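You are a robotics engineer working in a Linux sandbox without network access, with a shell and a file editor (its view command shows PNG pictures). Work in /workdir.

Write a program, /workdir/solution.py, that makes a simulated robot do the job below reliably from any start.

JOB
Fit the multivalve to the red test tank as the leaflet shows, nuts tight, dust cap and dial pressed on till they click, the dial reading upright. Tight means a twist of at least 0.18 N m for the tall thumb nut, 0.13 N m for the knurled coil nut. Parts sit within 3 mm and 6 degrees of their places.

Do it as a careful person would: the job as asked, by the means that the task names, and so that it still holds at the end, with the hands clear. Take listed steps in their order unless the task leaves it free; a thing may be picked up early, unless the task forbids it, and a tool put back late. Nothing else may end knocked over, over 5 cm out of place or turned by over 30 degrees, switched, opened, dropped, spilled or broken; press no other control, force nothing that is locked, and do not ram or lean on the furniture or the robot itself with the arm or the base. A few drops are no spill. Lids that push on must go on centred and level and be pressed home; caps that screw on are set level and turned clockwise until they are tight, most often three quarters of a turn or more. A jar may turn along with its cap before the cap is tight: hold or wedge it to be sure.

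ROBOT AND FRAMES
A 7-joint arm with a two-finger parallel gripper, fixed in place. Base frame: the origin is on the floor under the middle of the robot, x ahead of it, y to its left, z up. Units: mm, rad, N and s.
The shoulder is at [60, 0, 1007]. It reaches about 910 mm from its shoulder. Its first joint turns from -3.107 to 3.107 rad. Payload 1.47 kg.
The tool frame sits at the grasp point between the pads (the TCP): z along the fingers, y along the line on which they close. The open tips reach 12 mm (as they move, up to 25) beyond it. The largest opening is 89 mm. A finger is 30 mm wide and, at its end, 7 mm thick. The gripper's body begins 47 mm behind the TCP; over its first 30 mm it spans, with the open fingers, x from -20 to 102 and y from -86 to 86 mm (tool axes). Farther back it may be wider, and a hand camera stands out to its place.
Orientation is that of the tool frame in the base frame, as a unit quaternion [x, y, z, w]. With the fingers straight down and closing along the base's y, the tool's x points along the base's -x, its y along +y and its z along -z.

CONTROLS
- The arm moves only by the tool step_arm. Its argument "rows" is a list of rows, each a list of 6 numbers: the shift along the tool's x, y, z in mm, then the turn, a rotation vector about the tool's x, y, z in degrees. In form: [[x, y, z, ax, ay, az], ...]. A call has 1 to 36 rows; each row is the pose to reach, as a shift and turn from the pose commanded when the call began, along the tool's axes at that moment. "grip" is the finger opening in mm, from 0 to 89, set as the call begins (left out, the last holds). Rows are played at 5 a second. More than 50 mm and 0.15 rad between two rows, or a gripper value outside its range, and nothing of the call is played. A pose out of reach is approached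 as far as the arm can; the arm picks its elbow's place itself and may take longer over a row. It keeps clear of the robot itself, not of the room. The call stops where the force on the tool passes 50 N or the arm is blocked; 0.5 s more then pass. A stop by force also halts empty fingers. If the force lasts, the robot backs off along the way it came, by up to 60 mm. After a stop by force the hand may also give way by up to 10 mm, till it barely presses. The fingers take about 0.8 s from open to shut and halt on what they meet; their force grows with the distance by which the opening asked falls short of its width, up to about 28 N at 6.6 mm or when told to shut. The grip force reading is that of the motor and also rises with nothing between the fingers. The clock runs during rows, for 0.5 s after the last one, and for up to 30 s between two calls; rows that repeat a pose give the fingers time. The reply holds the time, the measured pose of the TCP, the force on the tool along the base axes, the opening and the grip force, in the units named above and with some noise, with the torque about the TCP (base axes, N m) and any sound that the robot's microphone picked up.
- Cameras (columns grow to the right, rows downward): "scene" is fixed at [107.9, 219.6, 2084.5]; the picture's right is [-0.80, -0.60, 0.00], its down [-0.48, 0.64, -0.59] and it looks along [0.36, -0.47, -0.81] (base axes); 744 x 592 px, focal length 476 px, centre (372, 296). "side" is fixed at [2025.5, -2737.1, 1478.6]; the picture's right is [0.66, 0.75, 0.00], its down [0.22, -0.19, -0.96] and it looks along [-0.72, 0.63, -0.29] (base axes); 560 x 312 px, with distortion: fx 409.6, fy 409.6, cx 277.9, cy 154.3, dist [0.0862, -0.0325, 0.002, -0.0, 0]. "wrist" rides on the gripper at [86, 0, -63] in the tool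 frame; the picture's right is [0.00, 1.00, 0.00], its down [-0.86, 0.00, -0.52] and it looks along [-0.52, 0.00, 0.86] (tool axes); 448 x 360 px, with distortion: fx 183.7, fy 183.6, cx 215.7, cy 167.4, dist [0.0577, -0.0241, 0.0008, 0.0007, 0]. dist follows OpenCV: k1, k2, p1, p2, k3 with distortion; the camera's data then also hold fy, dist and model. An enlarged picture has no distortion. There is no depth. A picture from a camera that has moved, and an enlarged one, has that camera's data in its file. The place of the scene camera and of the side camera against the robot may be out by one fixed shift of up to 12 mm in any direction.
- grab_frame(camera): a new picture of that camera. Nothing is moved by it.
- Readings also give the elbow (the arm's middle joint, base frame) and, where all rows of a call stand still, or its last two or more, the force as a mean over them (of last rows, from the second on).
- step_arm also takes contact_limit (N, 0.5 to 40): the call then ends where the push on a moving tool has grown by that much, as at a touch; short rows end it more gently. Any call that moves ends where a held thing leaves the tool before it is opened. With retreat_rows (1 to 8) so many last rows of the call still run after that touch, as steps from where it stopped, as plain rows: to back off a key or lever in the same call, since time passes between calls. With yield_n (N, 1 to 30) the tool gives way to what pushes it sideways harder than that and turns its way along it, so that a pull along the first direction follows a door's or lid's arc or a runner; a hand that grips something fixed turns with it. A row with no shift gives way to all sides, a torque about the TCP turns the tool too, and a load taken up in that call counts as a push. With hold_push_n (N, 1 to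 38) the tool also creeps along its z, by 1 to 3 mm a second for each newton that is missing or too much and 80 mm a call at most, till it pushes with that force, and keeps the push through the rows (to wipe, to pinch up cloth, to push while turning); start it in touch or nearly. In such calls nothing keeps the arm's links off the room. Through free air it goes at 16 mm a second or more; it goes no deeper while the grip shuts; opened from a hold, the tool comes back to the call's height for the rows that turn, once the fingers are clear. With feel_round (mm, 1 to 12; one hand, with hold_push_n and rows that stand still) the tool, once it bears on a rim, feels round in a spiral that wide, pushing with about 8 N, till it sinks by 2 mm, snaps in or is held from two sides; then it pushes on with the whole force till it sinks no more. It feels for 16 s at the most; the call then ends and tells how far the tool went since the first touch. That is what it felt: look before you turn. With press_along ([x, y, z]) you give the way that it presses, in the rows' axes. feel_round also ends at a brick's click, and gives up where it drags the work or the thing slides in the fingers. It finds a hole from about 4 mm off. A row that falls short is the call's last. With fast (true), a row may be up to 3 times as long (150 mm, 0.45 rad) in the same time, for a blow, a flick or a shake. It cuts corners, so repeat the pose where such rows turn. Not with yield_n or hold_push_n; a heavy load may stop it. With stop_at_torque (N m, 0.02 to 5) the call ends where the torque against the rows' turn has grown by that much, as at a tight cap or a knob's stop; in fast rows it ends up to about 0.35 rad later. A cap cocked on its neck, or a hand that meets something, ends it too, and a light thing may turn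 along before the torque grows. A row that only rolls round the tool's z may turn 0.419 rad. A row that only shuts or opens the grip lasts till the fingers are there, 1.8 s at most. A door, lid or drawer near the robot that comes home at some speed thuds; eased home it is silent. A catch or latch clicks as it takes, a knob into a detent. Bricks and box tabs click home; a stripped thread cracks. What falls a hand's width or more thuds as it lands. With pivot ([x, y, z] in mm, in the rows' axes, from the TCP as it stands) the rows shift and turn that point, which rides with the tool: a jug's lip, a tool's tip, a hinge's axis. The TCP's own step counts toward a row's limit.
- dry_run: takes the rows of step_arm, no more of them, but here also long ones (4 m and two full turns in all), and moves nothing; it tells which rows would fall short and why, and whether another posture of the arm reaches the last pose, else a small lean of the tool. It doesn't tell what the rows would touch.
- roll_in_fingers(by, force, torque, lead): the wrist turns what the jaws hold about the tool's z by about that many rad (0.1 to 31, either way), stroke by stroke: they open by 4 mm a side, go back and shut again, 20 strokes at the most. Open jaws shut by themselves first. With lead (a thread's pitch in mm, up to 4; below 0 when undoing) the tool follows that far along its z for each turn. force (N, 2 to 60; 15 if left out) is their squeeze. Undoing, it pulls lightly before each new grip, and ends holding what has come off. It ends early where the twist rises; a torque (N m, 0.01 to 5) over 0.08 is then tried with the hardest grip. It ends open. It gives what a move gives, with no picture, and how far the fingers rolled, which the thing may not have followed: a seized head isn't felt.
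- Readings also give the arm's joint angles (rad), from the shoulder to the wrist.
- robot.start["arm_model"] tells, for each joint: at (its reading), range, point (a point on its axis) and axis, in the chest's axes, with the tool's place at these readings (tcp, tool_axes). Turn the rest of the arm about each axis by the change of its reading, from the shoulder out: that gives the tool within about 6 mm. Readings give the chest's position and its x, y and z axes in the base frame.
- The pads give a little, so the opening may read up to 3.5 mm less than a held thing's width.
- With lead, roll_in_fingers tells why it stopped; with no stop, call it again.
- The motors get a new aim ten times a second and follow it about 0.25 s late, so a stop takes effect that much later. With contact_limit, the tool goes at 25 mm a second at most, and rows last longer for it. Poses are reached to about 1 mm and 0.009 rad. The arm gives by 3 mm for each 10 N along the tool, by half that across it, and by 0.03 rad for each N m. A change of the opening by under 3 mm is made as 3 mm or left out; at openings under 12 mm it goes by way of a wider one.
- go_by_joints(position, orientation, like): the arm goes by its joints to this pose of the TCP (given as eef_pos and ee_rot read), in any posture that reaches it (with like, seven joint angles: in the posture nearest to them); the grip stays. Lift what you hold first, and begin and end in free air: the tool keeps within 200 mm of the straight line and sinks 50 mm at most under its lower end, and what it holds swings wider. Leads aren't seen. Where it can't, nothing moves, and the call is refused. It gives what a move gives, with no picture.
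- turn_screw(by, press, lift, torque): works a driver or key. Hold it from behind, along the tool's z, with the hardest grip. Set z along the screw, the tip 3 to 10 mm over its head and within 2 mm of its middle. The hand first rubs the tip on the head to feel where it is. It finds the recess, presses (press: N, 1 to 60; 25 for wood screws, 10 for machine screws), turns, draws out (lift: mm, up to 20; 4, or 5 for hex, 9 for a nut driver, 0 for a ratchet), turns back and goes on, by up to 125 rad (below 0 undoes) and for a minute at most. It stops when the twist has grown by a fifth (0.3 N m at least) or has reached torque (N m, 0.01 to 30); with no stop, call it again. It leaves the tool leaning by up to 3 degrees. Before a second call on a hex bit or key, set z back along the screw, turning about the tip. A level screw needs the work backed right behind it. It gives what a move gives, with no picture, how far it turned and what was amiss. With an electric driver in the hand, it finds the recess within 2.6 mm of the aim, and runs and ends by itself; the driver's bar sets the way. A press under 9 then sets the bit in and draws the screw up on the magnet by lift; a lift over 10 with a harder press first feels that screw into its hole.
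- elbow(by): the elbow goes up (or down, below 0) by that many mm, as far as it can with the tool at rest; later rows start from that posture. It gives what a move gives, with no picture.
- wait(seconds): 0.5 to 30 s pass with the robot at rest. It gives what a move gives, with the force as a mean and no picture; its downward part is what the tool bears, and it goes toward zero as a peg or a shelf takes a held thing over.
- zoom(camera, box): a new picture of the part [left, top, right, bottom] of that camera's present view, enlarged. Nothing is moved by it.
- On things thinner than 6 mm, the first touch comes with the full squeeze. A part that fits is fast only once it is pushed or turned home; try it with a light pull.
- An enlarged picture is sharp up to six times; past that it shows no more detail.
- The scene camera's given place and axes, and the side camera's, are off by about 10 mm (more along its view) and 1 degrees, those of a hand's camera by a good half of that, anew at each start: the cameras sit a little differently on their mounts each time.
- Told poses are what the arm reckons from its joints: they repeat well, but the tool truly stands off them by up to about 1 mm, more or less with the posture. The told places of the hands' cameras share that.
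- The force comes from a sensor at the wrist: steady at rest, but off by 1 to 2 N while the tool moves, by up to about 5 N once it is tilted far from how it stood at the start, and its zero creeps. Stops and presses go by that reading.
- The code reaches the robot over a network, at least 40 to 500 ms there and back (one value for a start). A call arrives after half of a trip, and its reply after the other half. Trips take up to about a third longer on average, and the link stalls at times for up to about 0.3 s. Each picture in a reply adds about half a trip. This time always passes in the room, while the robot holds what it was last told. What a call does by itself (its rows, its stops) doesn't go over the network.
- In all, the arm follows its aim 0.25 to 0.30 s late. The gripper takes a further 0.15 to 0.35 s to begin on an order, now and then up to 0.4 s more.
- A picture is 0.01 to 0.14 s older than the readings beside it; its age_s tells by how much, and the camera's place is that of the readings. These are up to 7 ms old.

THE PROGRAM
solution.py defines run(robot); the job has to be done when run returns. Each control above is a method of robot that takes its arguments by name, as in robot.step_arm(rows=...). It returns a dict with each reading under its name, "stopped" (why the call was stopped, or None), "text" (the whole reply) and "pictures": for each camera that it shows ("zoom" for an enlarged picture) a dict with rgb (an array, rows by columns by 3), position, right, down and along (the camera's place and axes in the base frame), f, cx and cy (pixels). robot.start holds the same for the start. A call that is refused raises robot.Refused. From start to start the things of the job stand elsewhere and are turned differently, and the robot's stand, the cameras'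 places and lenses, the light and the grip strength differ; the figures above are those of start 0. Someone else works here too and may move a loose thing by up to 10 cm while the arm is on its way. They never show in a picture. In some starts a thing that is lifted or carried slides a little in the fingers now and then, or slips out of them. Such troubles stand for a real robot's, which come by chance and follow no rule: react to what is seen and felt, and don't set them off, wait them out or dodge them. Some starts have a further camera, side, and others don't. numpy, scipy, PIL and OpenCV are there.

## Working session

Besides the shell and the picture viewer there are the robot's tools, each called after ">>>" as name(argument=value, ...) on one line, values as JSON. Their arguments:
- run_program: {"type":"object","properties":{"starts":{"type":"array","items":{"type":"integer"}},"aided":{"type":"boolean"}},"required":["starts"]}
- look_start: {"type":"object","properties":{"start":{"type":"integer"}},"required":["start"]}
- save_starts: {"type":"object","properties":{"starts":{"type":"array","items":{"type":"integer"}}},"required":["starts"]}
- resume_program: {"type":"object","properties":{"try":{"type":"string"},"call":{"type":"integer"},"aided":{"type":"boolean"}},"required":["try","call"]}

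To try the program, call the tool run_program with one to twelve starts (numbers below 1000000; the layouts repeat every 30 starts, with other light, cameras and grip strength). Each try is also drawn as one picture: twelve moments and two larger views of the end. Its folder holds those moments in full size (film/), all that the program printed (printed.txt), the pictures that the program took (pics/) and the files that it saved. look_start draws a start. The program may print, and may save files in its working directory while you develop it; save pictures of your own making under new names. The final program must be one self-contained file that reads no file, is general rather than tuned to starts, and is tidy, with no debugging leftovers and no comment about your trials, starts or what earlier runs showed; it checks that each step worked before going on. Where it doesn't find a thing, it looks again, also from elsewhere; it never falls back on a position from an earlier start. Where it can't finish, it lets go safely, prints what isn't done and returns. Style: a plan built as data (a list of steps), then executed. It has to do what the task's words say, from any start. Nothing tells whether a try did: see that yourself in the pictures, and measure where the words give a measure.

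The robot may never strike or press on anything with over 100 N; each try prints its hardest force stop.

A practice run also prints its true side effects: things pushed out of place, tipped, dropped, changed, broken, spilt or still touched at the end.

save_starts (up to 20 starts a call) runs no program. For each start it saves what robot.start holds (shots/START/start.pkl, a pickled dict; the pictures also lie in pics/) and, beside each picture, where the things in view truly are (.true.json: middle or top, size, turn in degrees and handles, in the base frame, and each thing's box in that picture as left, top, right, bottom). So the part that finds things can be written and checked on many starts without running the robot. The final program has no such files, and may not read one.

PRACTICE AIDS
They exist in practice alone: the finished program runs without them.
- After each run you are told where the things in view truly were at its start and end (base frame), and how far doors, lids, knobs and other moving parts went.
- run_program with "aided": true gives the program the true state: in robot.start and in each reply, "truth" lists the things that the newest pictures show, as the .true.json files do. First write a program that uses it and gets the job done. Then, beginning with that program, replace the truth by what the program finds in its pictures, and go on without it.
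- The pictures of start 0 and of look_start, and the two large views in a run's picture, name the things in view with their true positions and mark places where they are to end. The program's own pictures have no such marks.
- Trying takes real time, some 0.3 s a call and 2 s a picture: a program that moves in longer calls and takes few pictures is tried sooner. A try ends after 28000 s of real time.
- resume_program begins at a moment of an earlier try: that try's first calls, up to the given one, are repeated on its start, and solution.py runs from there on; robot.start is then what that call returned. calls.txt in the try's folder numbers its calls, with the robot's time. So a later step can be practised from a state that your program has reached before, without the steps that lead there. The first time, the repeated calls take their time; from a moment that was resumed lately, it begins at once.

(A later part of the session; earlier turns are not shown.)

```bash
cd /workdir && cat src/70_finding.py src/75_scout.py
```

```text
# ---------------------------------------------------------------- finding things

def find_leaflet(picture, tank):
    """The pose of the leaflet, whose white margin stands out from what lies round it."""
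    foot = np.arange(-200, 201, 20.0)
    rise = np.arange(15, 160, 20.0)
    inside = np.vstack([np.c_[foot, 0 * foot, 0 * foot + 4], *(np.c_[0 * rise + x, 0 * rise, rise] for x in (-206, 206))])
    outward = np.vstack([np.tile(-Z, (len(foot), 1)), np.tile(-X, (len(rise), 1)), np.tile(X, (len(rise), 1))])
    light = np.log(picture.smooth.min(2) + 10)
    best, reach = np.array([45.0, 170.0, 0.0]), np.array([130.0, 100.0, 24.0])
    for step in (np.array([10.0, 5.0, 2.0]), np.array([3.0, 1.5, 0.6])):
        x, y, yaw = choices(*[b + np.arange(-r, r + 0.1, s) for b, r, s in zip(best, reach, step)])
        poses = tank @ shift(x, y, -TANK_HEIGHT) @ turn(Z, yaw * DEG) @ LEAFLET_LEAN
        inner, outer = (picture.project(apply(poses, inside + outward * away)) for away in (0, 11))
        contrast = np.clip(sample(light, inner) - sample(light, outer), -0.1, 0.3) * picture.shows(inner)
        k = contrast.sum(1).argmax()
        best, reach = np.array([x[k], y[k], yaw[k]]), 2 * step
    return poses[k]


def colour_masks(tint):
    """Where each colour is, given the logarithms of the colours against that of the bench."""
    red, green, blue = np.moveaxis(tint, -1, 0)
    return {"yellow": (np.minimum(red, green) - blue > 0.45) & (red > green), "blue": blue - red > 0.4,
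            "green": green - np.maximum(red, blue) > 0.2, "grey": np.ptp(tint, axis=-1) < 0.35}


class TopView:
    """A picture laid out on the bench's top, with each cell's colour against the bare top."""

    def __init__(self, picture, bench, points, solids):
        self.picture, self.points = picture, points
        self.step = length(points[0, 1] - points[0, 0])
        pixels = picture.project(points)
        free = picture.shows(pixels, 3) & (bench.margin(points) > -4)
        free[free] = ~picture.hides(points[free], solids, 2.0)
        self.free = ndimage.binary_erosion(free, iterations=2, border_value=1)
        logs = np.log(sample(picture.smooth if self.step < 2 else picture.rgb.astype(np.float32), pixels) + 8)
        self.usual = np.median(logs[self.free], 0) if self.free.any() else np.zeros(3)
        logs = np.where(self.free[..., None], logs - self.usual, 0)
        bare = cv2.medianBlur(np.clip(logs * 80 + 128, 0, 255).astype(np.uint8), int(36 / self.step) * 2 + 1)
        tint = logs - (bare - 128.0) / 80
        self.brass = logs[..., :2].min(2) - logs[..., 2] > 0.45
        self.light, self.colours = tint.mean(2), colour_masks(tint)
        self.busy = np.sqrt(self.blurred((self.light - self.blurred(self.light, 3)) ** 2, 3))
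        chroma = length(tint - self.light[..., None])
        self.odd = np.minimum(np.max([np.abs(self.light) / 0.5, chroma / 0.3, self.busy / 0.12], 0), 1) * self.free

    @classmethod
    def round(cls, picture, bench, point, solids):
        """The view of the patch on which a part at that point shows."""
        x, y = np.meshgrid(np.arange(-55.0, 56), np.arange(-55.0, 56))
        middle = picture.on_level(picture.project(point), bench.level)[0]
        return cls(picture, bench, middle + np.stack([x, y, 0 * x], -1), solids)

    def blurred(self, values, radius):
        return cv2.GaussianBlur(values.astype(np.float32), (0, 0), radius / self.step)

    def covered(self, shape, pose, grow=0.0):
        flat = self.points.reshape(-1, 3)
        return hidden_by(shape, pose, self.picture.eye, flat, grow).reshape(self.free.shape)

    def patch(self, mask):
        """The middle and the area of the mask's largest patch."""
        labels, _ = ndimage.label(ndimage.binary_closing(mask, iterations=int(8 / self.step)))
        sizes = np.bincount(labels[labels > 0], minlength=1)
        return self.points[labels == sizes.argmax()].mean(0), sizes.max() * self.step ** 2

    def spots(self):
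        """Places where something small stands out from the bench, the clearest first."""
        strength = self.blurred(self.odd, 5) / (self.blurred(self.free, 5) * 0.7 + 0.3)
        found = []
        while strength.max() > 0.58 and len(found) < 14:
            point = self.points.reshape(-1, 3)[strength.argmax()]
            for _ in range(4):
                weights = self.odd ** 3 * (length(self.points - point) < 26) + 1e-9
                point = (self.points * weights[..., None]).sum((0, 1)) / weights.sum()
            strength[length(self.points - self.points.reshape(-1, 3)[strength.argmax()]) < 15] = 0
            strength[length(self.points - point) < 27] = 0
            if all(length(point - other) > 12 for other in found):
                found.append(point)
        return found

    def likeness(self, kind, pose):
        """How well the cells that a part would cover agree with its looks; about 1 at best."""
        inside = self.covered(kind.shape, pose, -0.5) & self.free
        beside = self.covered(kind.shape, pose, 7.0) & ~self.covered(kind.shape, pose, 2.5) & self.free
        if inside.sum() < 60:
            return -1.0
        share = {name: mask[inside].mean() for name, mask in self.colours.items()}
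        light, apart = self.light[inside], self.odd[inside].mean() - self.odd[beside].sum() / (beside.sum() + 1)
        if kind.colour != "grey":
            return apart + min(share[kind.colour], 0.6) - 0.3 - 2 * (share[kind.colour] < 0.25)
        if share["yellow"] + share["blue"] + share["green"] > 0.3:
            return -1.0
        if kind is GAUGE and axis(pose)[2] > 0.7:
            return apart + min(face_match(self.picture, pose), 0.7) * 2 - 1
        shine = np.percentile(light, 90) - np.median(light) + np.percentile(light, 95)
        return apart + np.clip(shine if kind is NUT else -shine, -0.3, 0.2)


def face_match(picture, poses):
    """For each pose of the dial, how well the picture agrees with the scale and letters on its face."""
    x, y = grid(0.8, 16, 16).T
    x, y = (values[np.hypot(x, y) < 15.5] for values in (x, y))
    scale = (np.abs(np.hypot(x, y + 3) - 11.2) < 2.85) & (np.abs(np.arctan2(x, y + 3)) < 80 * DEG)
    ink = scale + 0.5 * ((np.abs(x) < 8.5) & (np.abs(y + 9.3) < 3)) + 1.0 * (np.hypot(x, y + 3) < 2)
    points = apply(poses, np.c_[x, y, 0 * x + GAUGE.height])
    shown = ~picture.hides(points.reshape(-1, 3)).reshape(points.shape[:-1])
    dark = -sample(picture.smooth, picture.project(points)).min(-1)
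    dark, ink = (values - (values * shown).sum(-1, keepdims=True) / (shown.sum(-1, keepdims=True) + 1e-9)
                 for values in (dark, ink))
    return dot(unit(dark * shown), unit(ink * shown))


def upended(kind, pose):
    """The pose that fills the same room with the part's ends swapped."""
    return pose @ shift(0, 0, kind.height) @ turn(Y, np.pi)


def resting_poses(kind):
    """Lists of poses in which a part can rest with its middle over the origin, one for each attitude."""
    lying = shift(0, 0, kind.radius) @ turn(Z, circle(24)) @ turn(Y, np.pi / 2) @ shift(0, 0, -kind.height / 2)
    if kind is SEAL:
        return [[np.eye(4)], [shift(0, 0, HOLDER.height)]]
    if kind is BODY:
        return [shift(0, 0, 36.5) @ turn(Z, circle(36)) @ turn(X, side * 59 * DEG) for side in (-1, 1)]
    if kind is HOLDER:
        return [turn(Z, circle(40)[:20])]
    if kind in (MAGNET, KNOB):
        return [[np.eye(4)], lying]
    return [[np.eye(4)], [upended(kind, np.eye(4))], lying]


def resting_slack(kind, pose):
    """The slack of a part on the bench: free along the top, tight in height and tilt."""
    up = np.abs(pose[2, :3])
    return np.r_[4 - 3.6 * up / up.max(), np.where(up[:2] > 0.5, 0.15, 0.02), 0.08 * (kind in (BODY, HOLDER))]


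def plug_fit(pictures, poses, solids):
    """The coil's pose, among turns of the given ones about their axes, with the plug best borne out."""
    def fit(pose):
        others = [*solids, (COIL[:1], pose)]
        support = np.concatenate([match_edges(picture, COIL[1:], pose, others, 1.0, 0.8).support
                                  for picture in pictures])
        return Fit(pose, support.sum() / (len(support) + 1e-9), len(support))

    best = max((fit(pose @ turn(Z, spin)) for pose in poses for spin in circle(72)), key=lambda f: f.evidence)
    return max((fit(best.pose @ turn(Z, spin * DEG)) for spin in range(-4, 5)), key=lambda f: f.evidence)


def dial_turned(picture, pose, reach):
    """The dial's pose, turned about its axis by up to reach degrees to where its face agrees best."""
    for spins in (np.arange(-reach, reach + 1, 6), np.arange(-6, 6.1, 0.5)):
        poses = pose @ turn(Z, spins * DEG)
        pose = poses[face_match(picture, poses).argmax()]
    return pose


def with_its_turn(picture, kind, pose, solids):
    """The pose of a keyed part with its turn about its own axis made out."""
    if kind is MAGNET:
        return plug_fit([picture], [pose, upended(kind, pose)], solids).pose
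    if kind is GAUGE and axis(pose) @ unit(picture.eye - place(pose)) > 0.3:
        return dial_turned(picture, pose, 180)
    return pose


def fit_upright(picture, shape, point, solids):
    """Fits a large upright thing of any yaw near the point."""
    tries = search([picture], shape, shift(point) @ turn(Z, circle(40)), grid(3, 27, 27, 0), 3, solids, keep=4)
    return max((refine([picture], shape, pose, (6, 6, 1, 0.01, 0.01, 0.1), solids, (4, 3, 2, 1.2, 0.8))
                for _, pose in tries), key=lambda fit: fit.evidence)


def own_support(picture, shape, pose, solids):
    """The support of those edges that cannot be the outlines of other things."""
    match = match_edges(picture, shape, pose, solids, 1.0, 0.6)
    points = apply(pose, match.points)
    own = ~np.any([hidden_by(*solid, picture.eye, points, 2.0) for solid in solids], 0)
    return match.support[own].sum() / (own.sum() + 5)


def places_of_colour(views, kind, points, solids):
    """Those places among the points where the views agree on the kind's colour, the clearest first."""
    votes, size = np.ones(len(points)), radius_of(kind.shape)
    for view in views:
        picture, pixels = view.picture, view.picture.project(points)
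        mask = colour_masks(np.log(picture.smooth + 8) - view.usual)[kind.colour].astype(np.float32)
        shown = picture.shows(pixels) & ~picture.hides(points, solids)
        votes *= np.where(shown, sample(cv2.GaussianBlur(mask, (0, 0), 1.5), pixels), 0.6)
    points = points[votes > 0.5]
    while len(points) > 10:
        counts = cKDTree(points).query_ball_point(points, 0.6 * size, return_length=True)
        point = points[counts.argmax()]
        for _ in range(4):
            point = points[length(points - point) < (2 if kind is SEAL else 1) * size].mean(0)
        yield point
        points = points[np.minimum(length(points - point), length(points - points[counts.argmax()])) > size]


def attitudes_of(kind):
    """Turns that cover all the ways in which a fallen part may lie."""
    if kind is BODY:
        yaws, pitches, rolls = choices(circle(36), np.array([0, -20, 20]) * DEG, np.array([0, 30, 59, 85, 155, 205, 275, 301, 330]) * DEG)
        return turn(Z, yaws) @ turn(Y, pitches) @ turn(X, rolls)
    tilts = np.arange(0, {SEAL: 61, MAGNET: 91, KNOB: 91}.get(kind, 181), 15) * DEG
    return np.concatenate([turn(Z, circle(int(23 * np.sin(tilt)) + 1)) @ turn(Y, tilt) for tilt in tilts])


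def fit_fallen(pictures, kind, point, solids):
    """Fits a part that lies round the point in any attitude."""
    shape = kind.shape[:1] if kind is MAGNET else kind.shape
    middle, step = (np.zeros(3), 3.0) if kind is BODY else (middle_of(shape, np.eye(4)), 2.0)
    poses = shift(point) @ attitudes_of(kind) @ shift(-middle)
    tries = search(pictures, shape, poses, grid(step, *[4 * step] * 3), step, solids, keep=6)
    slack = (4, 4, 4, 0.2, 0.2, 0.2 * (kind is BODY))
    return max((refine(pictures, shape, pose, slack, solids, (2 * step, step, 1.5, 1, 0.7)) for _, pose in tries),
               key=lambda fit: fit.evidence)


@dataclass
class Sighting:
    kind: Kind
    pose: np.ndarray
    score: float


def identify(picture, bench, point, solids, kinds):
    """What lies on the bench near the point and how, the likeliest reading first."""
    view = TopView.round(picture, bench, point, solids)
    near = length(view.points - view.points[55, 55]) < 45
    spots = [spot for spot in view.spots() if length(spot - view.points[55, 55]) < 32]
    sightings = []
    for kind in kinds:
        if kind.colour == "grey":
            spot = min(spots, key=lambda spot: length(spot - view.points[55, 55]), default=None)
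        else:
            cells = view.points[view.colours[kind.colour] & near]
            spot = cells.mean(0) if len(cells) > (300 if kind is SEAL else 120) else None
        if spot is None:
            continue
        shape = kind.shape[:1] if kind is MAGNET else kind.shape
        for poses in resting_poses(kind):
            middle = picture.on_level(picture.project(spot), bench.level + middle_of(shape, poses[0])[2])[0]
            poses = shift(middle[0], middle[1], bench.level) @ np.array(poses)
            step = 2.5 if kind is HOLDER else 1.5
            reach = step * (9 if kind.colour == "grey" else 6)
            tries = search([picture], shape, poses, grid(step, reach, reach, 0), step, solids, keep=3)
            fit = max((refine([picture], shape, pose, resting_slack(kind, pose), solids, (1.2 * step, 1.2, 0.8, 0.6))
                       for _, pose in tries), key=lambda fit: fit.evidence)
            if kind.colour == "grey" and fit.quality > 0.25:
                fit = locate(picture, shape, fit.pose, grid(0.75, 4.5, 4.5, 0), resting_slack(kind, fit.pose), solids)
            pose = with_its_turn(picture, kind, fit.pose, solids)
            score = (view.likeness(kind, pose) + fit.quality + 0.4 * np.tanh(fit.evidence / 50)
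                     - 2 * max(0.5 - own_support(picture, shape, pose, solids), 0))
            sightings.append(Sighting(kind, pose, score))
    return sorted(sightings, key=lambda sighting: -sighting.score)


class Scout:
    """Takes the camera to places with a clear view, and keeps the bench's list of things true."""

    def __init__(self, arm, eye, bench, wanted):
        self.arm, self.eye, self.bench = arm, eye, bench
        self.wanted = list(wanted)
        x, y = np.meshgrid(*(np.arange(low, high, 2.0) for low, high in zip(*WORK_AREA)))
        self.cells = apply(bench.tank, np.stack([x, y, 0 * x - TANK_HEIGHT], -1))
        self.seen = np.zeros(x.shape, bool)
        self.focus = place(bench.tank)
        self.dismissed = []

    def lookouts(self, point, radius, distance, slant, side=None, without=()):
        """Tool poses with a clear view of a ball round the point, the most convenient first.

        slant is the wished angle of the view from straight down, side its wished heading.
        """
        arm, eye = self.arm, self.eye
        slants, sides, scales, leans, yaws = choices(
            np.unique(np.maximum(slant + np.array([-15, 0, 15, 30]) * DEG, 0)), circle(8), (1, 1.35),
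            np.array([0, 16, 32, 48]) * DEG, np.arange(-135, 136, 30) * DEG)
        keep = (slants > 0) | (sides == 0)
        slants, sides, scales, leans, yaws = (values[keep] for values in (slants, sides, scales, leans, yaws))
        eyes = point + axis(turn(Z, sides) @ turn(Y, slants)) * distance * scales[:, None]
        tools = turn(Z, arm.bearing(point)) @ turn(Y, -leans) @ pointing_down(yaws)
        tools = put_at(tools, eyes - apply(tools, place(eye.on_hand)))
        seen = unit(dot(inverse(tools @ eye.on_hand)[:, :3, :3], (point - eyes)[:, None]))
        spread = np.arctan(radius / distance / scales)
        framed = ((np.arctan2(seen[:, 1], seen[:, 2]) - spread > -42 * DEG) & (seen[:, 1] < 0.1)
                  & (np.abs(np.arctan2(seen[:, 0], seen[:, 2])) + spread < 48 * DEG))
        cost = (arm.posture(tools).strain + np.abs(slants - slant) / (12 * DEG) + 3 * (scales - 1) + leans
                + 0.3 * length(gap(arm.aim, tools)[:, 3:]) + np.abs(seen[:, 0]) + np.where(framed, 0, np.inf))
        if side is not None:
            cost += 1.5 * np.abs(wrap(sides - side))
        order = np.argsort(cost)[:300]
        order = order[np.isfinite(cost[order])]
        room, height = self.bench.clearance(tools[order], arm.opening, self.bench.solids())
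        order = order[(room > 12) & (height > 20)][:80]
        targets = point + 0.6 * min(radius, 30) * np.array([0 * X, X, -X, Y, -Y])
        for k in order:
            blockers = self.bench.solids(*without) + [(hand_in_view(round(arm.opening)), tools[k])]
            cost[k] += 8 * np.any([hidden_by(*solid, eyes[k], targets, 0) for solid in blockers], 0).mean()
        return tools[order[np.argsort(cost[order])]]

    def visit(self, point, radius, distance, slant=0.0, side=None, without=()):
        """Goes to a place with a view of the point; tells whether there was a way."""
        return any(self.bench.travel(tool) for tool in self.lookouts(point, radius, distance, slant, side, without)[:12])

    def overview(self):
        """Looks over the whole work place from high above."""
        arm, bench = self.arm, self.bench
        arm.grip(0)
        arm.go(arm.line(arm.aim, self.eye.viewpoint(apply(bench.tank, (0, -20, -TANK_HEIGHT)), 0, 26 * DEG, 420)))
        picture = self.eye.wide()
        bench.add(LEAFLET, find_leaflet(picture, bench.tank))
        self.take_stock(picture)

    def missing(self):
        return {kind for kind in self.wanted if self.wanted.count(kind) > len(self.bench.parts([kind]))}

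    def forget(self, point):
        """Something is gone from the point, so its surroundings have to be seen anew."""
        self.focus = point
        self.seen &= length(self.cells - point) > 200
        self.dismissed = [other for other in self.dismissed if length(other - point) > 60]

    def top_view(self, picture):
        return TopView(picture, self.bench, self.cells, self.bench.solids(*self.bench.parts()))

    def take_stock(self, picture):
        """Strikes off the parts that a wide picture shows to be gone, and examines what is new in it."""
        bench = self.bench
        if BODY in self.missing():
            self.note_valve(picture)
        view = self.top_view(picture)
        rays = self.cells - picture.eye
        sharp = view.free & (length(rays) < 620) & (unit(rays)[..., 2] < -0.6)
        for part in bench.parts():
            cells = view.covered(part.shape, part.pose, -1)
            if (cells & sharp).sum() > 0.6 * cells.sum() and view.odd[cells & sharp].mean() < 0.3:
                bench.things.remove(part)
                self.forget(part.middle)
        self.seen |= sharp
        for spot in view.spots():
            point = picture.on_level(picture.project(spot), bench.level + 10)[0]
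            known = any(distance_to(thing.shape, thing.pose, point) < 8 for thing in bench.things if thing.kind)
            doubts = sum(length(point - other) < 20 for other in self.dismissed)
            if known or doubts > 1 or not (self.missing() or length(point - self.focus) < 100):
                continue
            if not self.examine(point):
                self.dismissed.append(point)
                self.seen &= (length(self.cells - spot) > 18) | (doubts > 0)

    def note_valve(self, picture):
        """Lists the valve, if a wide picture shows it. Where it is first seen, its stand is under it."""
        bench = self.bench
        view = TopView(picture, bench, self.cells + 35 * Z, [solid for solid in bench.solids() if solid[0] is LEAFLET])
        spot, area = view.patch(view.brass)
        if area < 1200:
            return
        high = picture.on_level(picture.project(spot), bench.level + TANK_HEIGHT)[0]
        fit = fit_upright(self.eye.close(high, 105), VALVE, high, bench.solids())
        first = all(thing.shape is not VALVE_STAND for thing in bench.things)
        if fit.quality > (0.42 if first else 0.6):
            bench.add(VALVE, fit.pose, BODY)
            if first:
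                bench.add(VALVE_STAND, raised(fit.pose, -TANK_HEIGHT))
        elif not first:
            self.find_fallen(BODY, spot + 10 * Z)

    def find_fallen(self, kind, centre):
        """Looks from three sides for a part that lies anyhow round the centre; returns it, if it is there."""
        bench, solids, views = self.bench, self.bench.solids(), []
        for side in self.arm.bearing(centre) + circle(3) + np.pi:
            if self.visit(centre, 90, 220, 25 * DEG, side):
                views.append(self.top_view(self.eye.close(centre, 95)))
        if len(views) < 2:
            return None
        points = centre + grid(3.0, 96, 96, 42)
        room = bench.distance(points, solids, 99)
        points = points[(room > 1) & (room < 2 * radius_of(kind.shape)) & (length(points - centre) < 96)]
        pictures, fits = [view.picture for view in views], []
        for point in islice(places_of_colour(views, kind, points, solids), 1 if kind is BODY else 10):
            fits.append(fit_fallen(pictures, kind, point, solids))
        fit = max(fits, key=lambda fit: fit.quality, default=None)
        if fit is None or fit.quality < (0.34 if kind is BODY else 0.45):
            return None
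        return bench.add(kind.shape, plug_fit(pictures, [fit.pose, upended(kind, fit.pose)], solids).pose
                         if kind is MAGNET else fit.pose, kind)

    def examine(self, point):
        """Lists anew what lies at the point, from an enlarged picture; returns it, if it is made out."""
        bench = self.bench
        picture = self.eye.close(point, 42)
        bench.things = [thing for thing in bench.things
                        if thing.kind not in SMALL_KINDS or length(thing.middle - point) > 20]
        kinds = [kind for kind in SMALL_KINDS if kind in self.wanted]
        for _ in range(2):
            stand = [] if bench.parts([HOLDER]) else [HOLDER]
            sightings = identify(picture, bench, point, bench.solids(), kinds + stand)
            if not sightings or sightings[0].score < 1.3:
                break
            thing = bench.add(sightings[0].kind.shape, sightings[0].pose, sightings[0].kind)
            if thing.kind is not SEAL:
                return thing if kinds else bench.things[-2]
            kinds, point = [], thing.middle
        return None if kinds else bench.things[-1]

    def search(self, done):
        """Looks at the unseen patches of the bench, those near the focus first, until done."""
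        bench = self.bench
        flat = self.cells.reshape(-1, 3)
        for _ in range(16):
            if done():
                return
            taken = bench.distance(flat + 8 * Z, bench.solids(), 10).reshape(self.seen.shape) < 6
            unseen = (~self.seen & ~taken).astype(np.float32)
            worth = ((cv2.GaussianBlur(unseen, (0, 0), 3) > 0.6) * np.sqrt(cv2.GaussianBlur(unseen, (0, 0), 15))
                     * np.exp(-length(self.cells - self.focus) / 100))
            if worth.max() == 0:
                return
            point = flat[worth.argmax()]
            if self.visit(point, 70, 250):
                self.take_stock(self.eye.wide())
            self.seen |= length(self.cells - point) < 45

    def inspect(self, part):
        """Looks at a part and its neighbours from close by; returns it as it lies now, if it is there."""
        bench, kind, self.focus = self.bench, part.kind, part.middle
        if not self.visit(part.middle, *((90, 230) if kind is BODY else (36, 170)), without=[part]):
            raise Setback(f"there is no way to look at the {kind.name}")
        if kind is BODY:
            fit = locate(self.eye.close(part.middle, 95), VALVE, part.pose, grid(1.5, 4.5, 4.5, 0),
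                         resting_slack(BODY, part.pose), bench.solids(part))
            part.pose = fit.pose
            if fit.quality < 0.34:
                bench.things.remove(part)
                return None
        picture = self.eye.wide()
        self.take_stock(picture)
        for other in bench.parts():
            rim = apply(other.pose, hull_of(other.shape))
            shown = picture.shows(picture.project(rim)) & ~picture.hides(rim, bench.solids(other))
            if other is part or (length(other.middle - part.middle) < 85 and shown.mean() > 0.85):
                self.examine(other.middle)
        part = next((other for other in bench.parts([kind]) if length(other.middle - self.focus) < 30), None)
        if part and (kind is MAGNET or (kind in (CAP, GAUGE) and abs(axis(part.pose)[2]) < 0.5)):
            side = heading(part.pose[:3, 1] if abs(axis(part.pose)[2]) > 0.5 else axis(part.pose))
            if self.visit(part.middle, 36, 150, 40 * DEG, side, without=[part]):
                part = self.examine(part.middle)
        return part if part and part.kind is kind else None

    def find(self, kind):
        """A loose part of the kind, freshly measured."""
        self.arm.grip(0)
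        surveys = 2
        for _ in range(6):
            self.search(lambda: self.bench.parts([kind]))
            listed = min(self.bench.parts([kind]), key=lambda part: length(part.middle - self.focus), default=None)
            if listed is None:
                if part := self.find_fallen(kind, place(self.bench.tank) + 15 * Z):
                    return part
                surveys -= 1
                if not surveys:
                    break
                self.seen[:], self.dismissed = False, []
            elif part := self.inspect(listed):
                return part
            else:
                self.forget(listed.middle)
        raise Missing(f"the {kind.name} was not found")
```

```bash
cd /workdir && cat src/80_planner.py src/85_hand.py
```

```text
# ---------------------------------------------------------------- choosing grasps

SPINS = turn(Z, circle(24))
# Tilt, place along the pads, depth on them and width: squarely, or with the fingers' corners.
RING_GRASPS = ((0, 0, 0, 12), (25, -6, 4, 10), (-25, 6, 4, 10), (45, -10, 6, 9), (-45, 10, 6, 9))
REGRASP_COST = 5.0
VALVE_STROKE = 68.0


@dataclass
class Grasps:
    """Ways to take a part, by sort (rows) and by spin about its axis (columns).

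    tools holds the tool's poses and pivots the middles of what it grips, both in the part's frame;
    final marks the grasps that can mount the part.
    """
    tools: np.ndarray
    pivots: np.ndarray
    widths: np.ndarray
    costs: np.ndarray
    final: np.ndarray


def grasp_family(frames, widths, costs, final, tilt, along, depth):
    """Grasps that close along the frames' y, with the frames' origin at along and depth on the pads."""
    size = (len(tilt), len(SPINS))
    widths, costs, final = (np.broadcast_to(values, size) for values in (widths, costs, final[:, None]))
    tips = np.array([tip_reach(width) for width in widths[0]])
    tools = frames @ turn(Y, tilt)[:, None] @ shift(-along[:, None], 0, depth[:, None] - tips)
    return tools, np.broadcast_to(place(frames), size + (3,)), widths, costs, final


def band_grasps(frames, widths, span, costs=0.0, square=False):
    """Grasps across a band of that span round the frames' z; with square, only square ones can mount."""
    tilt, along, depth = choices(wrap(circle(48)), (-13, -10, -5, 0, 5, 10, 13), (4.5, 6, 8, 10, 13, 17, 22.5))
    band = np.linspace(-0.5, 0.5, 21) * span
    across, back = along[:, None] + np.outer(np.sin(tilt), band), depth[:, None] + np.outer(np.cos(tilt), band)
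    covered = ((np.abs(across) < 13.5) & (back > 2.3) & (back < 36)).mean(1) * span
    share = np.minimum(covered / min(span, 11.0), 1)
    tilt, along, depth, share = (values[share > 0.45] for values in (tilt, along, depth, share))
    costs = costs + (3 * (1 - share) + 30 * np.maximum(0.7 - share, 0) + (along / 16) ** 2)[:, None]
    final = (np.abs(tilt) + np.abs(along) < 0.01) if square else np.abs(tilt) < 60 * DEG
    return grasp_family(frames, widths, costs, final, tilt, along, depth)


@lru_cache(maxsize=None)
def grasps_of(kind):
    """The ring is taken by its wall, other parts across; also by their ends, or the valve by its post or rim."""
    level = SPINS @ turn(X, np.pi)
    if kind is SEAL:
        tilt, along, depth, width = np.transpose(RING_GRASPS)
        frames = raised(level, 1.7) @ shift(0, 21.3, 0)
        return Grasps(*grasp_family(frames, width[:, None], 2 * depth[:, None], tilt == 0, tilt * DEG, along, depth))

    frames, widths, costs = raised(level, np.mean(kind.band)), 2 * kind.radius, 0.0
    if kind is MAGNET:
        sides = apply(inverse(frames), hull_of(COIL))[..., 1]
        frames, widths = frames @ shift(0, (sides.max(1) + sides.min(1)) / 2, 0), np.ptp(sides, axis=1)
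        costs = np.select([np.abs(SPINS[:, 0, 0]) > 0.99, np.abs(SPINS[:, 0, 0]) < 0.3], [0, 1], 7)
    families = [band_grasps(frames, widths, np.ptp(kind.band), costs, square=kind in (NUT, KNOB))]
    if kind is BODY:
        families.append(band_grasps(shift(*COIL_POST, 24) @ level, 12.0, 17.0, costs=25.0))
        tilt, along, depth = choices(np.arange(-60, 61, 15) * DEG, (-6.0, 0.0, 6.0), (5.0, 9.0))
        frames = SPINS @ shift(0, kind.radius - 3, np.mean(kind.band)) @ turn(X, np.pi / 2)
        families.append(grasp_family(frames, np.ptp(kind.band), 35 - depth[:, None], depth < 0, tilt, along, depth))
    else:
        along, depth = choices((-8.0, -4.0, 0.0, 4.0, 8.0), (3.5, 7.0))
        frames = raised(SPINS, kind.height / 2) @ turn(X, np.pi / 2)
        families.append(grasp_family(frames, kind.height, 1 + (along[:, None] / 10) ** 2, depth < 0, 0 * along, along, depth))
    grasps = Grasps(*map(np.concatenate, zip(*families)))
    for tools, width, costs in zip(grasps.tools, grasps.widths[:, 0], grasps.costs) if kind is BODY else ():
        hand = hand_points(*[min(round(width) + 16, 89)] * 2)
        costs[(distance_to(VALVE, np.eye(4), apply(tools, hand[:, :3])) - hand[:, 3]).min(1) < 2.5] = np.inf
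    return grasps


@dataclass
class Station:
    """A pose for a part, with the height of the straight stroke into it and out of it.

    At a threaded seat the fingers will sweep all round, and the hand may lean a little to reach it.
    """
    pose: np.ndarray
    stroke: float = 28.0
    final: bool = False
    threaded: bool = False


@dataclass
class Move:
    """A grasp (the tool's pose in the part's frame) and the station to which it takes the part."""
    grasp: np.ndarray
    pivot: np.ndarray
    width: float
    station: Station


class Planner:
    """Finds grasps that suit both the place where a part lies and the place where it is to go."""

    def __init__(self, arm, bench):
        self.arm, self.bench = arm, bench
        self.variety = 0.0
        self.random = np.random.default_rng(0)

    def varied(self, costs):
        """The costs, shaken by as much as the setbacks so far call for another choice."""
        return costs + self.variety * self.random.random(costs.shape)

    def within_reach(self, tools, station):
        """The tool poses, leant about the station's axis at the stroke's end where a thread needs that."""
        if not station.threaded:
            return tools
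        high = raised(tools.reshape(-1, 4, 4), station.stroke)
        pivots = apply(inverse(tools.reshape(-1, 4, 4)), place(station.pose)[None])[:, 0]
        return raised(self.arm.leaning(high, pivots, FULL_STRETCH - 2), -station.stroke).reshape(tools.shape)

    def rate(self, tools, widths, station, solids, wanted=True):
        """Costs of tool poses (sorts by spins) at a station; infinite where a pose is not possible."""
        lean = between(axis(tools), -Z)
        usable = wanted & (lean < 58 * DEG)
        tools, lean = self.within_reach(tools[usable], station), lean[usable]
        widths = np.broadcast_to(widths, usable.shape)[usable].round()
        strain = (0.5 * (self.arm.posture(tools).strain + self.arm.posture(raised(tools, station.stroke)).strain)
                  + (lean / (40 * DEG)) ** 2 + (tools[:, 2, 1] / 0.25) ** 2)
        if station.threaded:
            extra = between(axis(tools), -Z) / DEG
            strain += np.where(extra < 5.1, (extra / 2) ** 2, np.inf)
        crowding = np.zeros(len(tools))
        for width in np.unique(widths):
            chosen = np.flatnonzero(np.isfinite(strain) & (widths == width))
            opening = min(width + (12 if station.threaded else 6), 89)
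            room, height = self.bench.clearance(tools[chosen], opening, solids, width=width)
            crowding[chosen] = np.where((room > -0.5) & (height > 1.4), 14 * np.exp(-np.maximum(room, -1) / 1.8)
                                        + 3 * np.exp(-np.abs(height) / 1.2), np.inf)
        costs = np.stack([np.full(usable.shape, np.inf), np.zeros(usable.shape)])
        costs[:, usable] = strain, crowding
        return costs[0] + (costs[1].max(-1, keepdims=True) if station.threaded else costs[1])

    def costs_at(self, part, station, wanted=True):
        grasps = grasps_of(part.kind)
        wanted = wanted & np.isfinite(grasps.costs) & (grasps.final | (not station.final))
        return self.rate(station.pose @ grasps.tools, grasps.widths, station, self.bench.solids(part), wanted)

    def costs_to_take(self, part):
        """The costs of the grasps where the part lies."""
        station = Station(part.pose, VALVE_STROKE if part.kind is BODY else Station.stroke)
        return self.costs_at(part, station) + grasps_of(part.kind).costs

    def free_spots(self, point, *without):
        """A few free places on the bench within easy reach, those near the point first."""
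        bench = self.bench
        x, y = choices(*(np.arange(low + 55, high - 55, 12.0) for low, high in zip(*WORK_AREA)))
        spots = apply(bench.tank, np.c_[x, y, 0 * x - TANK_HEIGHT])[y < 130]
        room = bench.distance(spots + 10 * Z, bench.solids(*without), 90)
        ways = point + (spots - point)[:, None] * np.linspace(0, 1, 8)[:, None] * (1, 1, 0)
        cost = (length(spots - point) / 150 * bench.hazard(ways + 30 * Z).mean(1) + length(spots - place(bench.tank)) / 300
                + ((90 - room) / 28) ** 2 + (np.maximum(110 - bench.margin(spots), 0) / 30) ** 2
                + ((length((spots - self.arm.shoulder)[:, :2]) - 500) / 130) ** 2 + np.where(room > 38, 0, np.inf))
        cost = self.varied(cost)
        for _ in range(3):
            if np.isfinite(cost.min()):
                yield spots[cost.argmin()]
                cost[length(spots - spots[cost.argmin()]) < 60] = np.inf

    def ways_by_bench(self, part, here, there, to_beat):
        """Costs and stations for setting a small part down, upright or on its side, to take it anew."""
        kind, grasps, options = part.kind, grasps_of(part.kind), []

        def add(station, onward):
            costs = self.costs_at(part, station, np.isfinite(here).any(1, keepdims=True)).min(1, keepdims=True)
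            # A part that cannot be set down squarely can still be laid aside.
            options.append((here + np.minimum(costs, 100) + REGRASP_COST + onward, station))

        def best():
            return min([to_beat] + [costs.min() for costs, _ in options])

        from_upright = (there + grasps.costs).min() + 1
        least = here.min() + from_upright + 2 * REGRASP_COST
        for spot in self.free_spots(part.middle, part):
            if best() < least + (4 if options else -4):
                break
            upright = Station(shift(spot))
            add(upright, from_upright)
            if kind is SEAL or best() < least + 7:
                continue
            slanted = np.abs(np.abs(axis(grasps.tools)[..., 2]) - 0.7) < 0.15
            standing = self.costs_at(part, upright, slanted).min(1, keepdims=True) + grasps.costs
            lying = [Station(shift(spot) @ pose) for pose in resting_poses(kind)[-1][::2]]
            onward = [(self.costs_at(part, station, np.isfinite(standing)) + standing).min() for station in lying]
            for k in np.argsort(onward)[:3]:
                add(lying[k], onward[k] + REGRASP_COST + from_upright)
        return options

    def ways_to_turn(self, valve, here, there, to_beat):
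        """Costs and stations for laying a toppled valve down another way round."""
        bench, onward, options = self.bench, there + grasps_of(BODY).costs, []
        own = np.r_[place(valve.pose)[:2], bench.level]
        for spot in (own, *self.free_spots(own, valve)) if to_beat > 60 else ():
            for pose in shift(spot) @ np.concatenate(resting_poses(BODY))[::3]:
                station = Station(pose, VALVE_STROKE)
                if bench.distance(apply(pose, hull_of(VALVE)), bench.solids(valve), 20).min() > 8:
                    later = (self.costs_at(valve, station, np.isfinite(onward)) + onward).min()
                    options.append((here + self.costs_at(valve, station, np.isfinite(here + later)) + later, station))
        return options

    def moves(self, part, goal, direct=True):
        """Moves that take the part to the goal or to a better place for taking it anew, the best first."""
        kind, grasps = part.kind, grasps_of(part.kind)
        here, there = self.varied(self.costs_to_take(part)), self.costs_at(part, goal)
        at_once = here + (there if kind.keyed else there.min(1, keepdims=True)) + (0 if direct else np.inf)
        detours = self.ways_to_turn if kind is BODY else self.ways_by_bench
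        options = [(at_once, goal), *detours(part, here, there, at_once.min())]
        while True:
            costs, station = min(options, key=lambda option: option[0].min())
            index = np.unravel_index(costs.argmin(), costs.shape)
            if not np.isfinite(costs[index]):
                return
            yield Move(grasps.tools[index], grasps.pivots[index], grasps.widths[index], station)
            alike = dot(grasps.tools[..., :3, :3], grasps.tools[index][:3, :3]).sum(-1) > 1 + 2 * np.cos(17 * DEG)
            costs[alike] = np.inf


# ---------------------------------------------------------------- taking and setting down

class Hand:
    """Takes parts up and sets them down, and knows how the held part sits in the fingers."""

    def __init__(self, arm, eye, bench, planner):
        self.arm, self.eye, self.bench, self.planner = arm, eye, bench, planner
        self.part = self.held = self.move = None
        self.failed = []

    @property
    def part_pose(self):
        return self.arm.pose @ self.held

    def holds(self):
        """Tells whether the part is still between the fingers."""
        with suppress(Dropped):
            self.arm.grip(0)
        return self.arm.opening > 3

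    def opening_for(self, tool, width, solids, spares):
        """The widest of the openings, given as spares over the width, that there is room for."""
        for opening in np.minimum(width + np.array(spares), 89):
            if self.bench.clearance(tool[None], opening, solids, width=width)[0][0] > 3.5:
                break
        return opening

    def way_out(self, tool, part):
        """Poses that take the open fingers from the tool's pose up until they are clear of the part."""
        up = unit(Z - tool[:3, 1] * tool[2, 1])
        tips = apply(tool, [(x, y, 25) for x in (-15, 15) for y in (-12, 12)])
        rise = apply(part.pose, hull_of(part.shape))[:, 2].max() + 7 - tips[:, 2].min()
        poses = shift(np.outer(np.linspace(0.2, 1, 5), up * max(rise, 10) / up[2])) @ tool
        return self.arm.leaning(poses, (0, 0, 20), FULL_STRETCH - 2)

    def close_up(self, kind, pose):
        return self.eye.close(middle_of(kind.shape, pose), radius_of(kind.shape) + 12)

    def reach_round(self, part, kind, grasp, width):
        """Brings the open fingers round a part; tells whether there was a way to it."""
        arm, bench = self.arm, self.bench
        tool, solids = part.pose @ grasp, bench.solids(part)
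        if any(length(miss[:3]) < 6 and length(miss[3:]) < 0.25 for miss in (gap(old, tool) for old in self.failed)):
            return False
        opening = self.opening_for(tool, width, solids, (12,) if kind is SEAL else (16, 12, 9, 6))
        way = self.way_out(tool, part)
        room, _ = bench.clearance(np.array([tool, *way]), opening, bench.solids() if kind is BODY else solids)
        if room.min() < min(room[0] - 1, 1):
            return False
        arm.grip(opening)
        if not bench.travel(way[-1]) or not arm.reaches([tool]):
            return False
        fit = locate(self.close_up(kind, part.pose), part.shape, part.pose, grid(0.75, 3.75, 3.75, 0),
                     resting_slack(kind, part.pose), solids)
        if fit.count > 40:
            if fit.quality < 0.45:
                raise Setback(f"the {kind.name} is no longer where it was seen")
            part.pose = fit.pose
        tool = part.pose @ grasp
        arm.go(self.way_out(tool, part)[-1:])
        touched = arm.lower(raised(tool, -2.7), 2.0, 9) if kind is SEAL else arm.lower(tool, 4.0, 4.5)
        if touched and length(place(arm.pose) - place(tool)) > 3:
            self.failed.append(tool)
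            raise Setback(f"something is in the way to the {kind.name}")
        return True

    def take(self, part, move):
        """Grips a part and lifts it off; tells whether there was a way to it."""
        arm, kind = self.arm, part.kind
        if not self.reach_round(part, kind, move.grasp, move.width):
            return False
        opening = arm.opening
        arm.grip(0)
        if abs(arm.opening + 0.4 - move.width) > 3:
            self.failed.append(arm.pose)
            arm.grip(opening)
            raise Setback(f"the {kind.name} did not come between the fingers")
        miss = gap(arm.pose, part.pose @ move.grasp)[:3]
        self.part, self.move, self.held = part, move, shift(miss * (1, 0, 1)) @ inverse(move.grasp)
        self.bench.things.remove(part)
        arm.go([raised(arm.aim, VALVE_STROKE if kind is BODY else 6)], stride=12)
        return True

    def look(self, picture):
        """Measures anew how the held part sits in the fingers; tells whether it was made out.

        Where the part's size leaves its distance open, a part that has shifted is taken to
        have slid downwards. The tilt of a small part does not show from its end.
        """
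        kind, tool, solids = self.part.kind, picture.tool, self.bench.solids()
        pose, grip, closing = tool @ self.held, self.move.pivot, tool[:3, 1]
        sight, down = (unit(way - closing * (way @ closing)) for way in (apply(pose, grip) - picture.eye, -Z))
        axes = turn(turn_between(axis(tool), sight)) @ tool
        tilts = kind is BODY or abs(sight @ axis(pose)) < 0.92

        def fit(start, depth=3.0):
            slack = np.array([1.5, 0.8, depth, 0.01, 0.03, 0.01]) * (1, 1, 1, tilts, tilts, tilts)
            return refine([picture], kind.shape, start, slack, solids, (1.5, 1, 0.7, 0.6), put_at(axes, apply(start, grip)))

        turned = swung(pose, np.outer(np.arange(-30, 31, 5) * DEG if tilts else [0], closing), apply(pose, grip))
        shifts = np.transpose(choices(np.arange(0, 16, 1.5), (-3, -1.5, 0, 1.5, 3), (-1.5, 0, 1.5)))
        tries = search([picture], kind.shape, turned, shifts @ [down, axes[:3, 0], closing], 1.5, solids, 3)
        stayed, moved = fit(pose), max((fit(start) for _, start in tries), key=lambda other: other.evidence)
        best = moved if moved.evidence > 1.2 * stayed.evidence + 3 else stayed
        way, share = apply(best.pose, grip) - apply(pose, grip), down @ axes[:3, 0]
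        slide = (way @ axes[:3, 0]) / share if abs(share) > 0.3 else 0.0
        doubt = 0.0 if kind is BODY else 0.5 * length(apply(pose, grip) - picture.eye) / kind.radius
        depth = np.clip((slide > 2.5) * slide * (down @ sight) - way @ sight, -doubt, doubt)
        best = fit(shift(sight * depth) @ best.pose, 0.0)
        if best.quality > 0.42:
            self.held = inverse(tool) @ (dial_turned(picture, best.pose, 6) if kind is GAUGE else best.pose)
        return best.quality > 0.42

    def tool_for(self, pose):
        """The tool's pose that has the held part at a pose, leant about the part where the reach needs it."""
        return self.arm.leaning((pose @ inverse(self.held))[None], place(self.held), FULL_STRETCH - 2)[0]

    def carry(self, station, height):
        """Brings the held part to a height over the station; returns the spin with which it arrives.

        A part that has slid may let the fingertips touch down first, so those poses only cost more.
        """
        arm, bench, kind = self.arm, self.bench, self.part.kind
        spins = SPINS[:1] if kind.keyed and station.final or kind is BODY else SPINS
        tools = station.pose @ spins @ inverse(self.held)
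        costs = (self.planner.rate(raised(tools, [[0], [5]]), self.move.width, station, bench.solids()) + [[0], [15]]).min(0)
        costs += 0.3 * length(gap(arm.aim, tools)[:, 3:])
        if station.threaded:
            costs += np.abs(wrap(arm.bearing(place(tools)) - yaw_of(tools)) + 1.0)
        for k in np.argsort(costs)[:6]:
            end = self.tool_for(raised(station.pose @ spins[k], height))
            if np.isfinite(costs[k]) and bench.travel(end, apply(self.held, hull_of(kind.shape))):
                return spins[k]
        raise Setback(f"there is no way to carry the {kind.name}")

    def feel_in(self):
        """Feels round with the held part; tells whether it has sunk into something or is held by it."""
        arm = self.arm
        down = (-arm.pose[2, :3]).round(3).tolist()
        found = arm.call("step_arm", rows=[[0] * 6] * 3, hold_push_n=6, feel_round=3, press_along=down)
        arm.call("step_arm", rows=[[0] * 6] * 5, hold_push_n=1, press_along=down)
        return any(word in found for word in ("sank", "snap", "two sides"))

    def set_down(self, station):
        """Puts the held part at the station and returns it."""
        arm, kind = self.arm, self.part.kind
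        height = VALVE_STROKE if kind is BODY else 12
        pose = station.pose @ self.carry(station, height)
        if not self.look(self.close_up(kind, self.part_pose)):
            raise Setback(f"the {kind.name} has turned in the fingers")
        arm.go([self.tool_for(raised(pose, height - 3))])
        arm.lower(self.tool_for(raised(pose, -9)), 2.5, 13)
        if kind is BODY and place(self.part_pose)[2] > place(pose)[2] + 8:
            self.feel_in()
        if place(self.part_pose)[2] > place(pose)[2] + 8:
            arm.go([self.tool_for(raised(pose, height))], stride=12)
            raise Setback(f"the {kind.name} does not come down")
        return self.let_go(put_at(pose, np.r_[place(self.part_pose)[:2], place(pose)[2]]))

    def put_aside(self):
        """Lays the held part down, however it hangs in the fingers: on a free spot, if there is a way to one."""
        arm, bench = self.arm, self.bench
        grip = apply(self.held, self.move.pivot)
        size = length(apply(self.held, hull_of(self.part.shape)) - grip).max() + 5
        load = grip + size * np.array([X, -X, Y, -Y, -Z]) @ arm.pose[:3, :3]
        turned = turn(Z, np.array([0, 1, -1, 2, -2, 3, -3, 4]) * 45 * DEG) @ put_at(arm.aim, np.zeros(3)) @ shift(-grip)
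        for tool in (tool for spot in self.planner.free_spots(place(arm.pose)) for tool in shift(spot) @ turned):
            room, _ = bench.clearance(raised(tool, 10)[None], min(arm.opening + 16, 89), bench.solids())
            if room[0] > 0 and np.isfinite(arm.posture(tool).strain) and bench.travel(raised(tool, size + 8), load):
                break
        _, height = bench.clearance(arm.aim[None], arm.opening, [])
        arm.lower(raised(arm.aim, 1.5 - height[0]), 2.5, 30)
        arm.grip(arm.opening + 16)

    def let_go(self, pose):
        """Leaves the held part at a pose, draws the hand off it and returns it."""
        arm, part = self.arm, self.part
        spares = (8,) if part.shape is RING else (12, 9, 6)
        arm.grip(self.opening_for(arm.pose, self.move.width, self.bench.solids(), spares))
        part.pose, self.part = pose, None
        self.bench.things.append(part)
        arm.go(self.way_out(arm.aim, part), stride=12)
        return part
```

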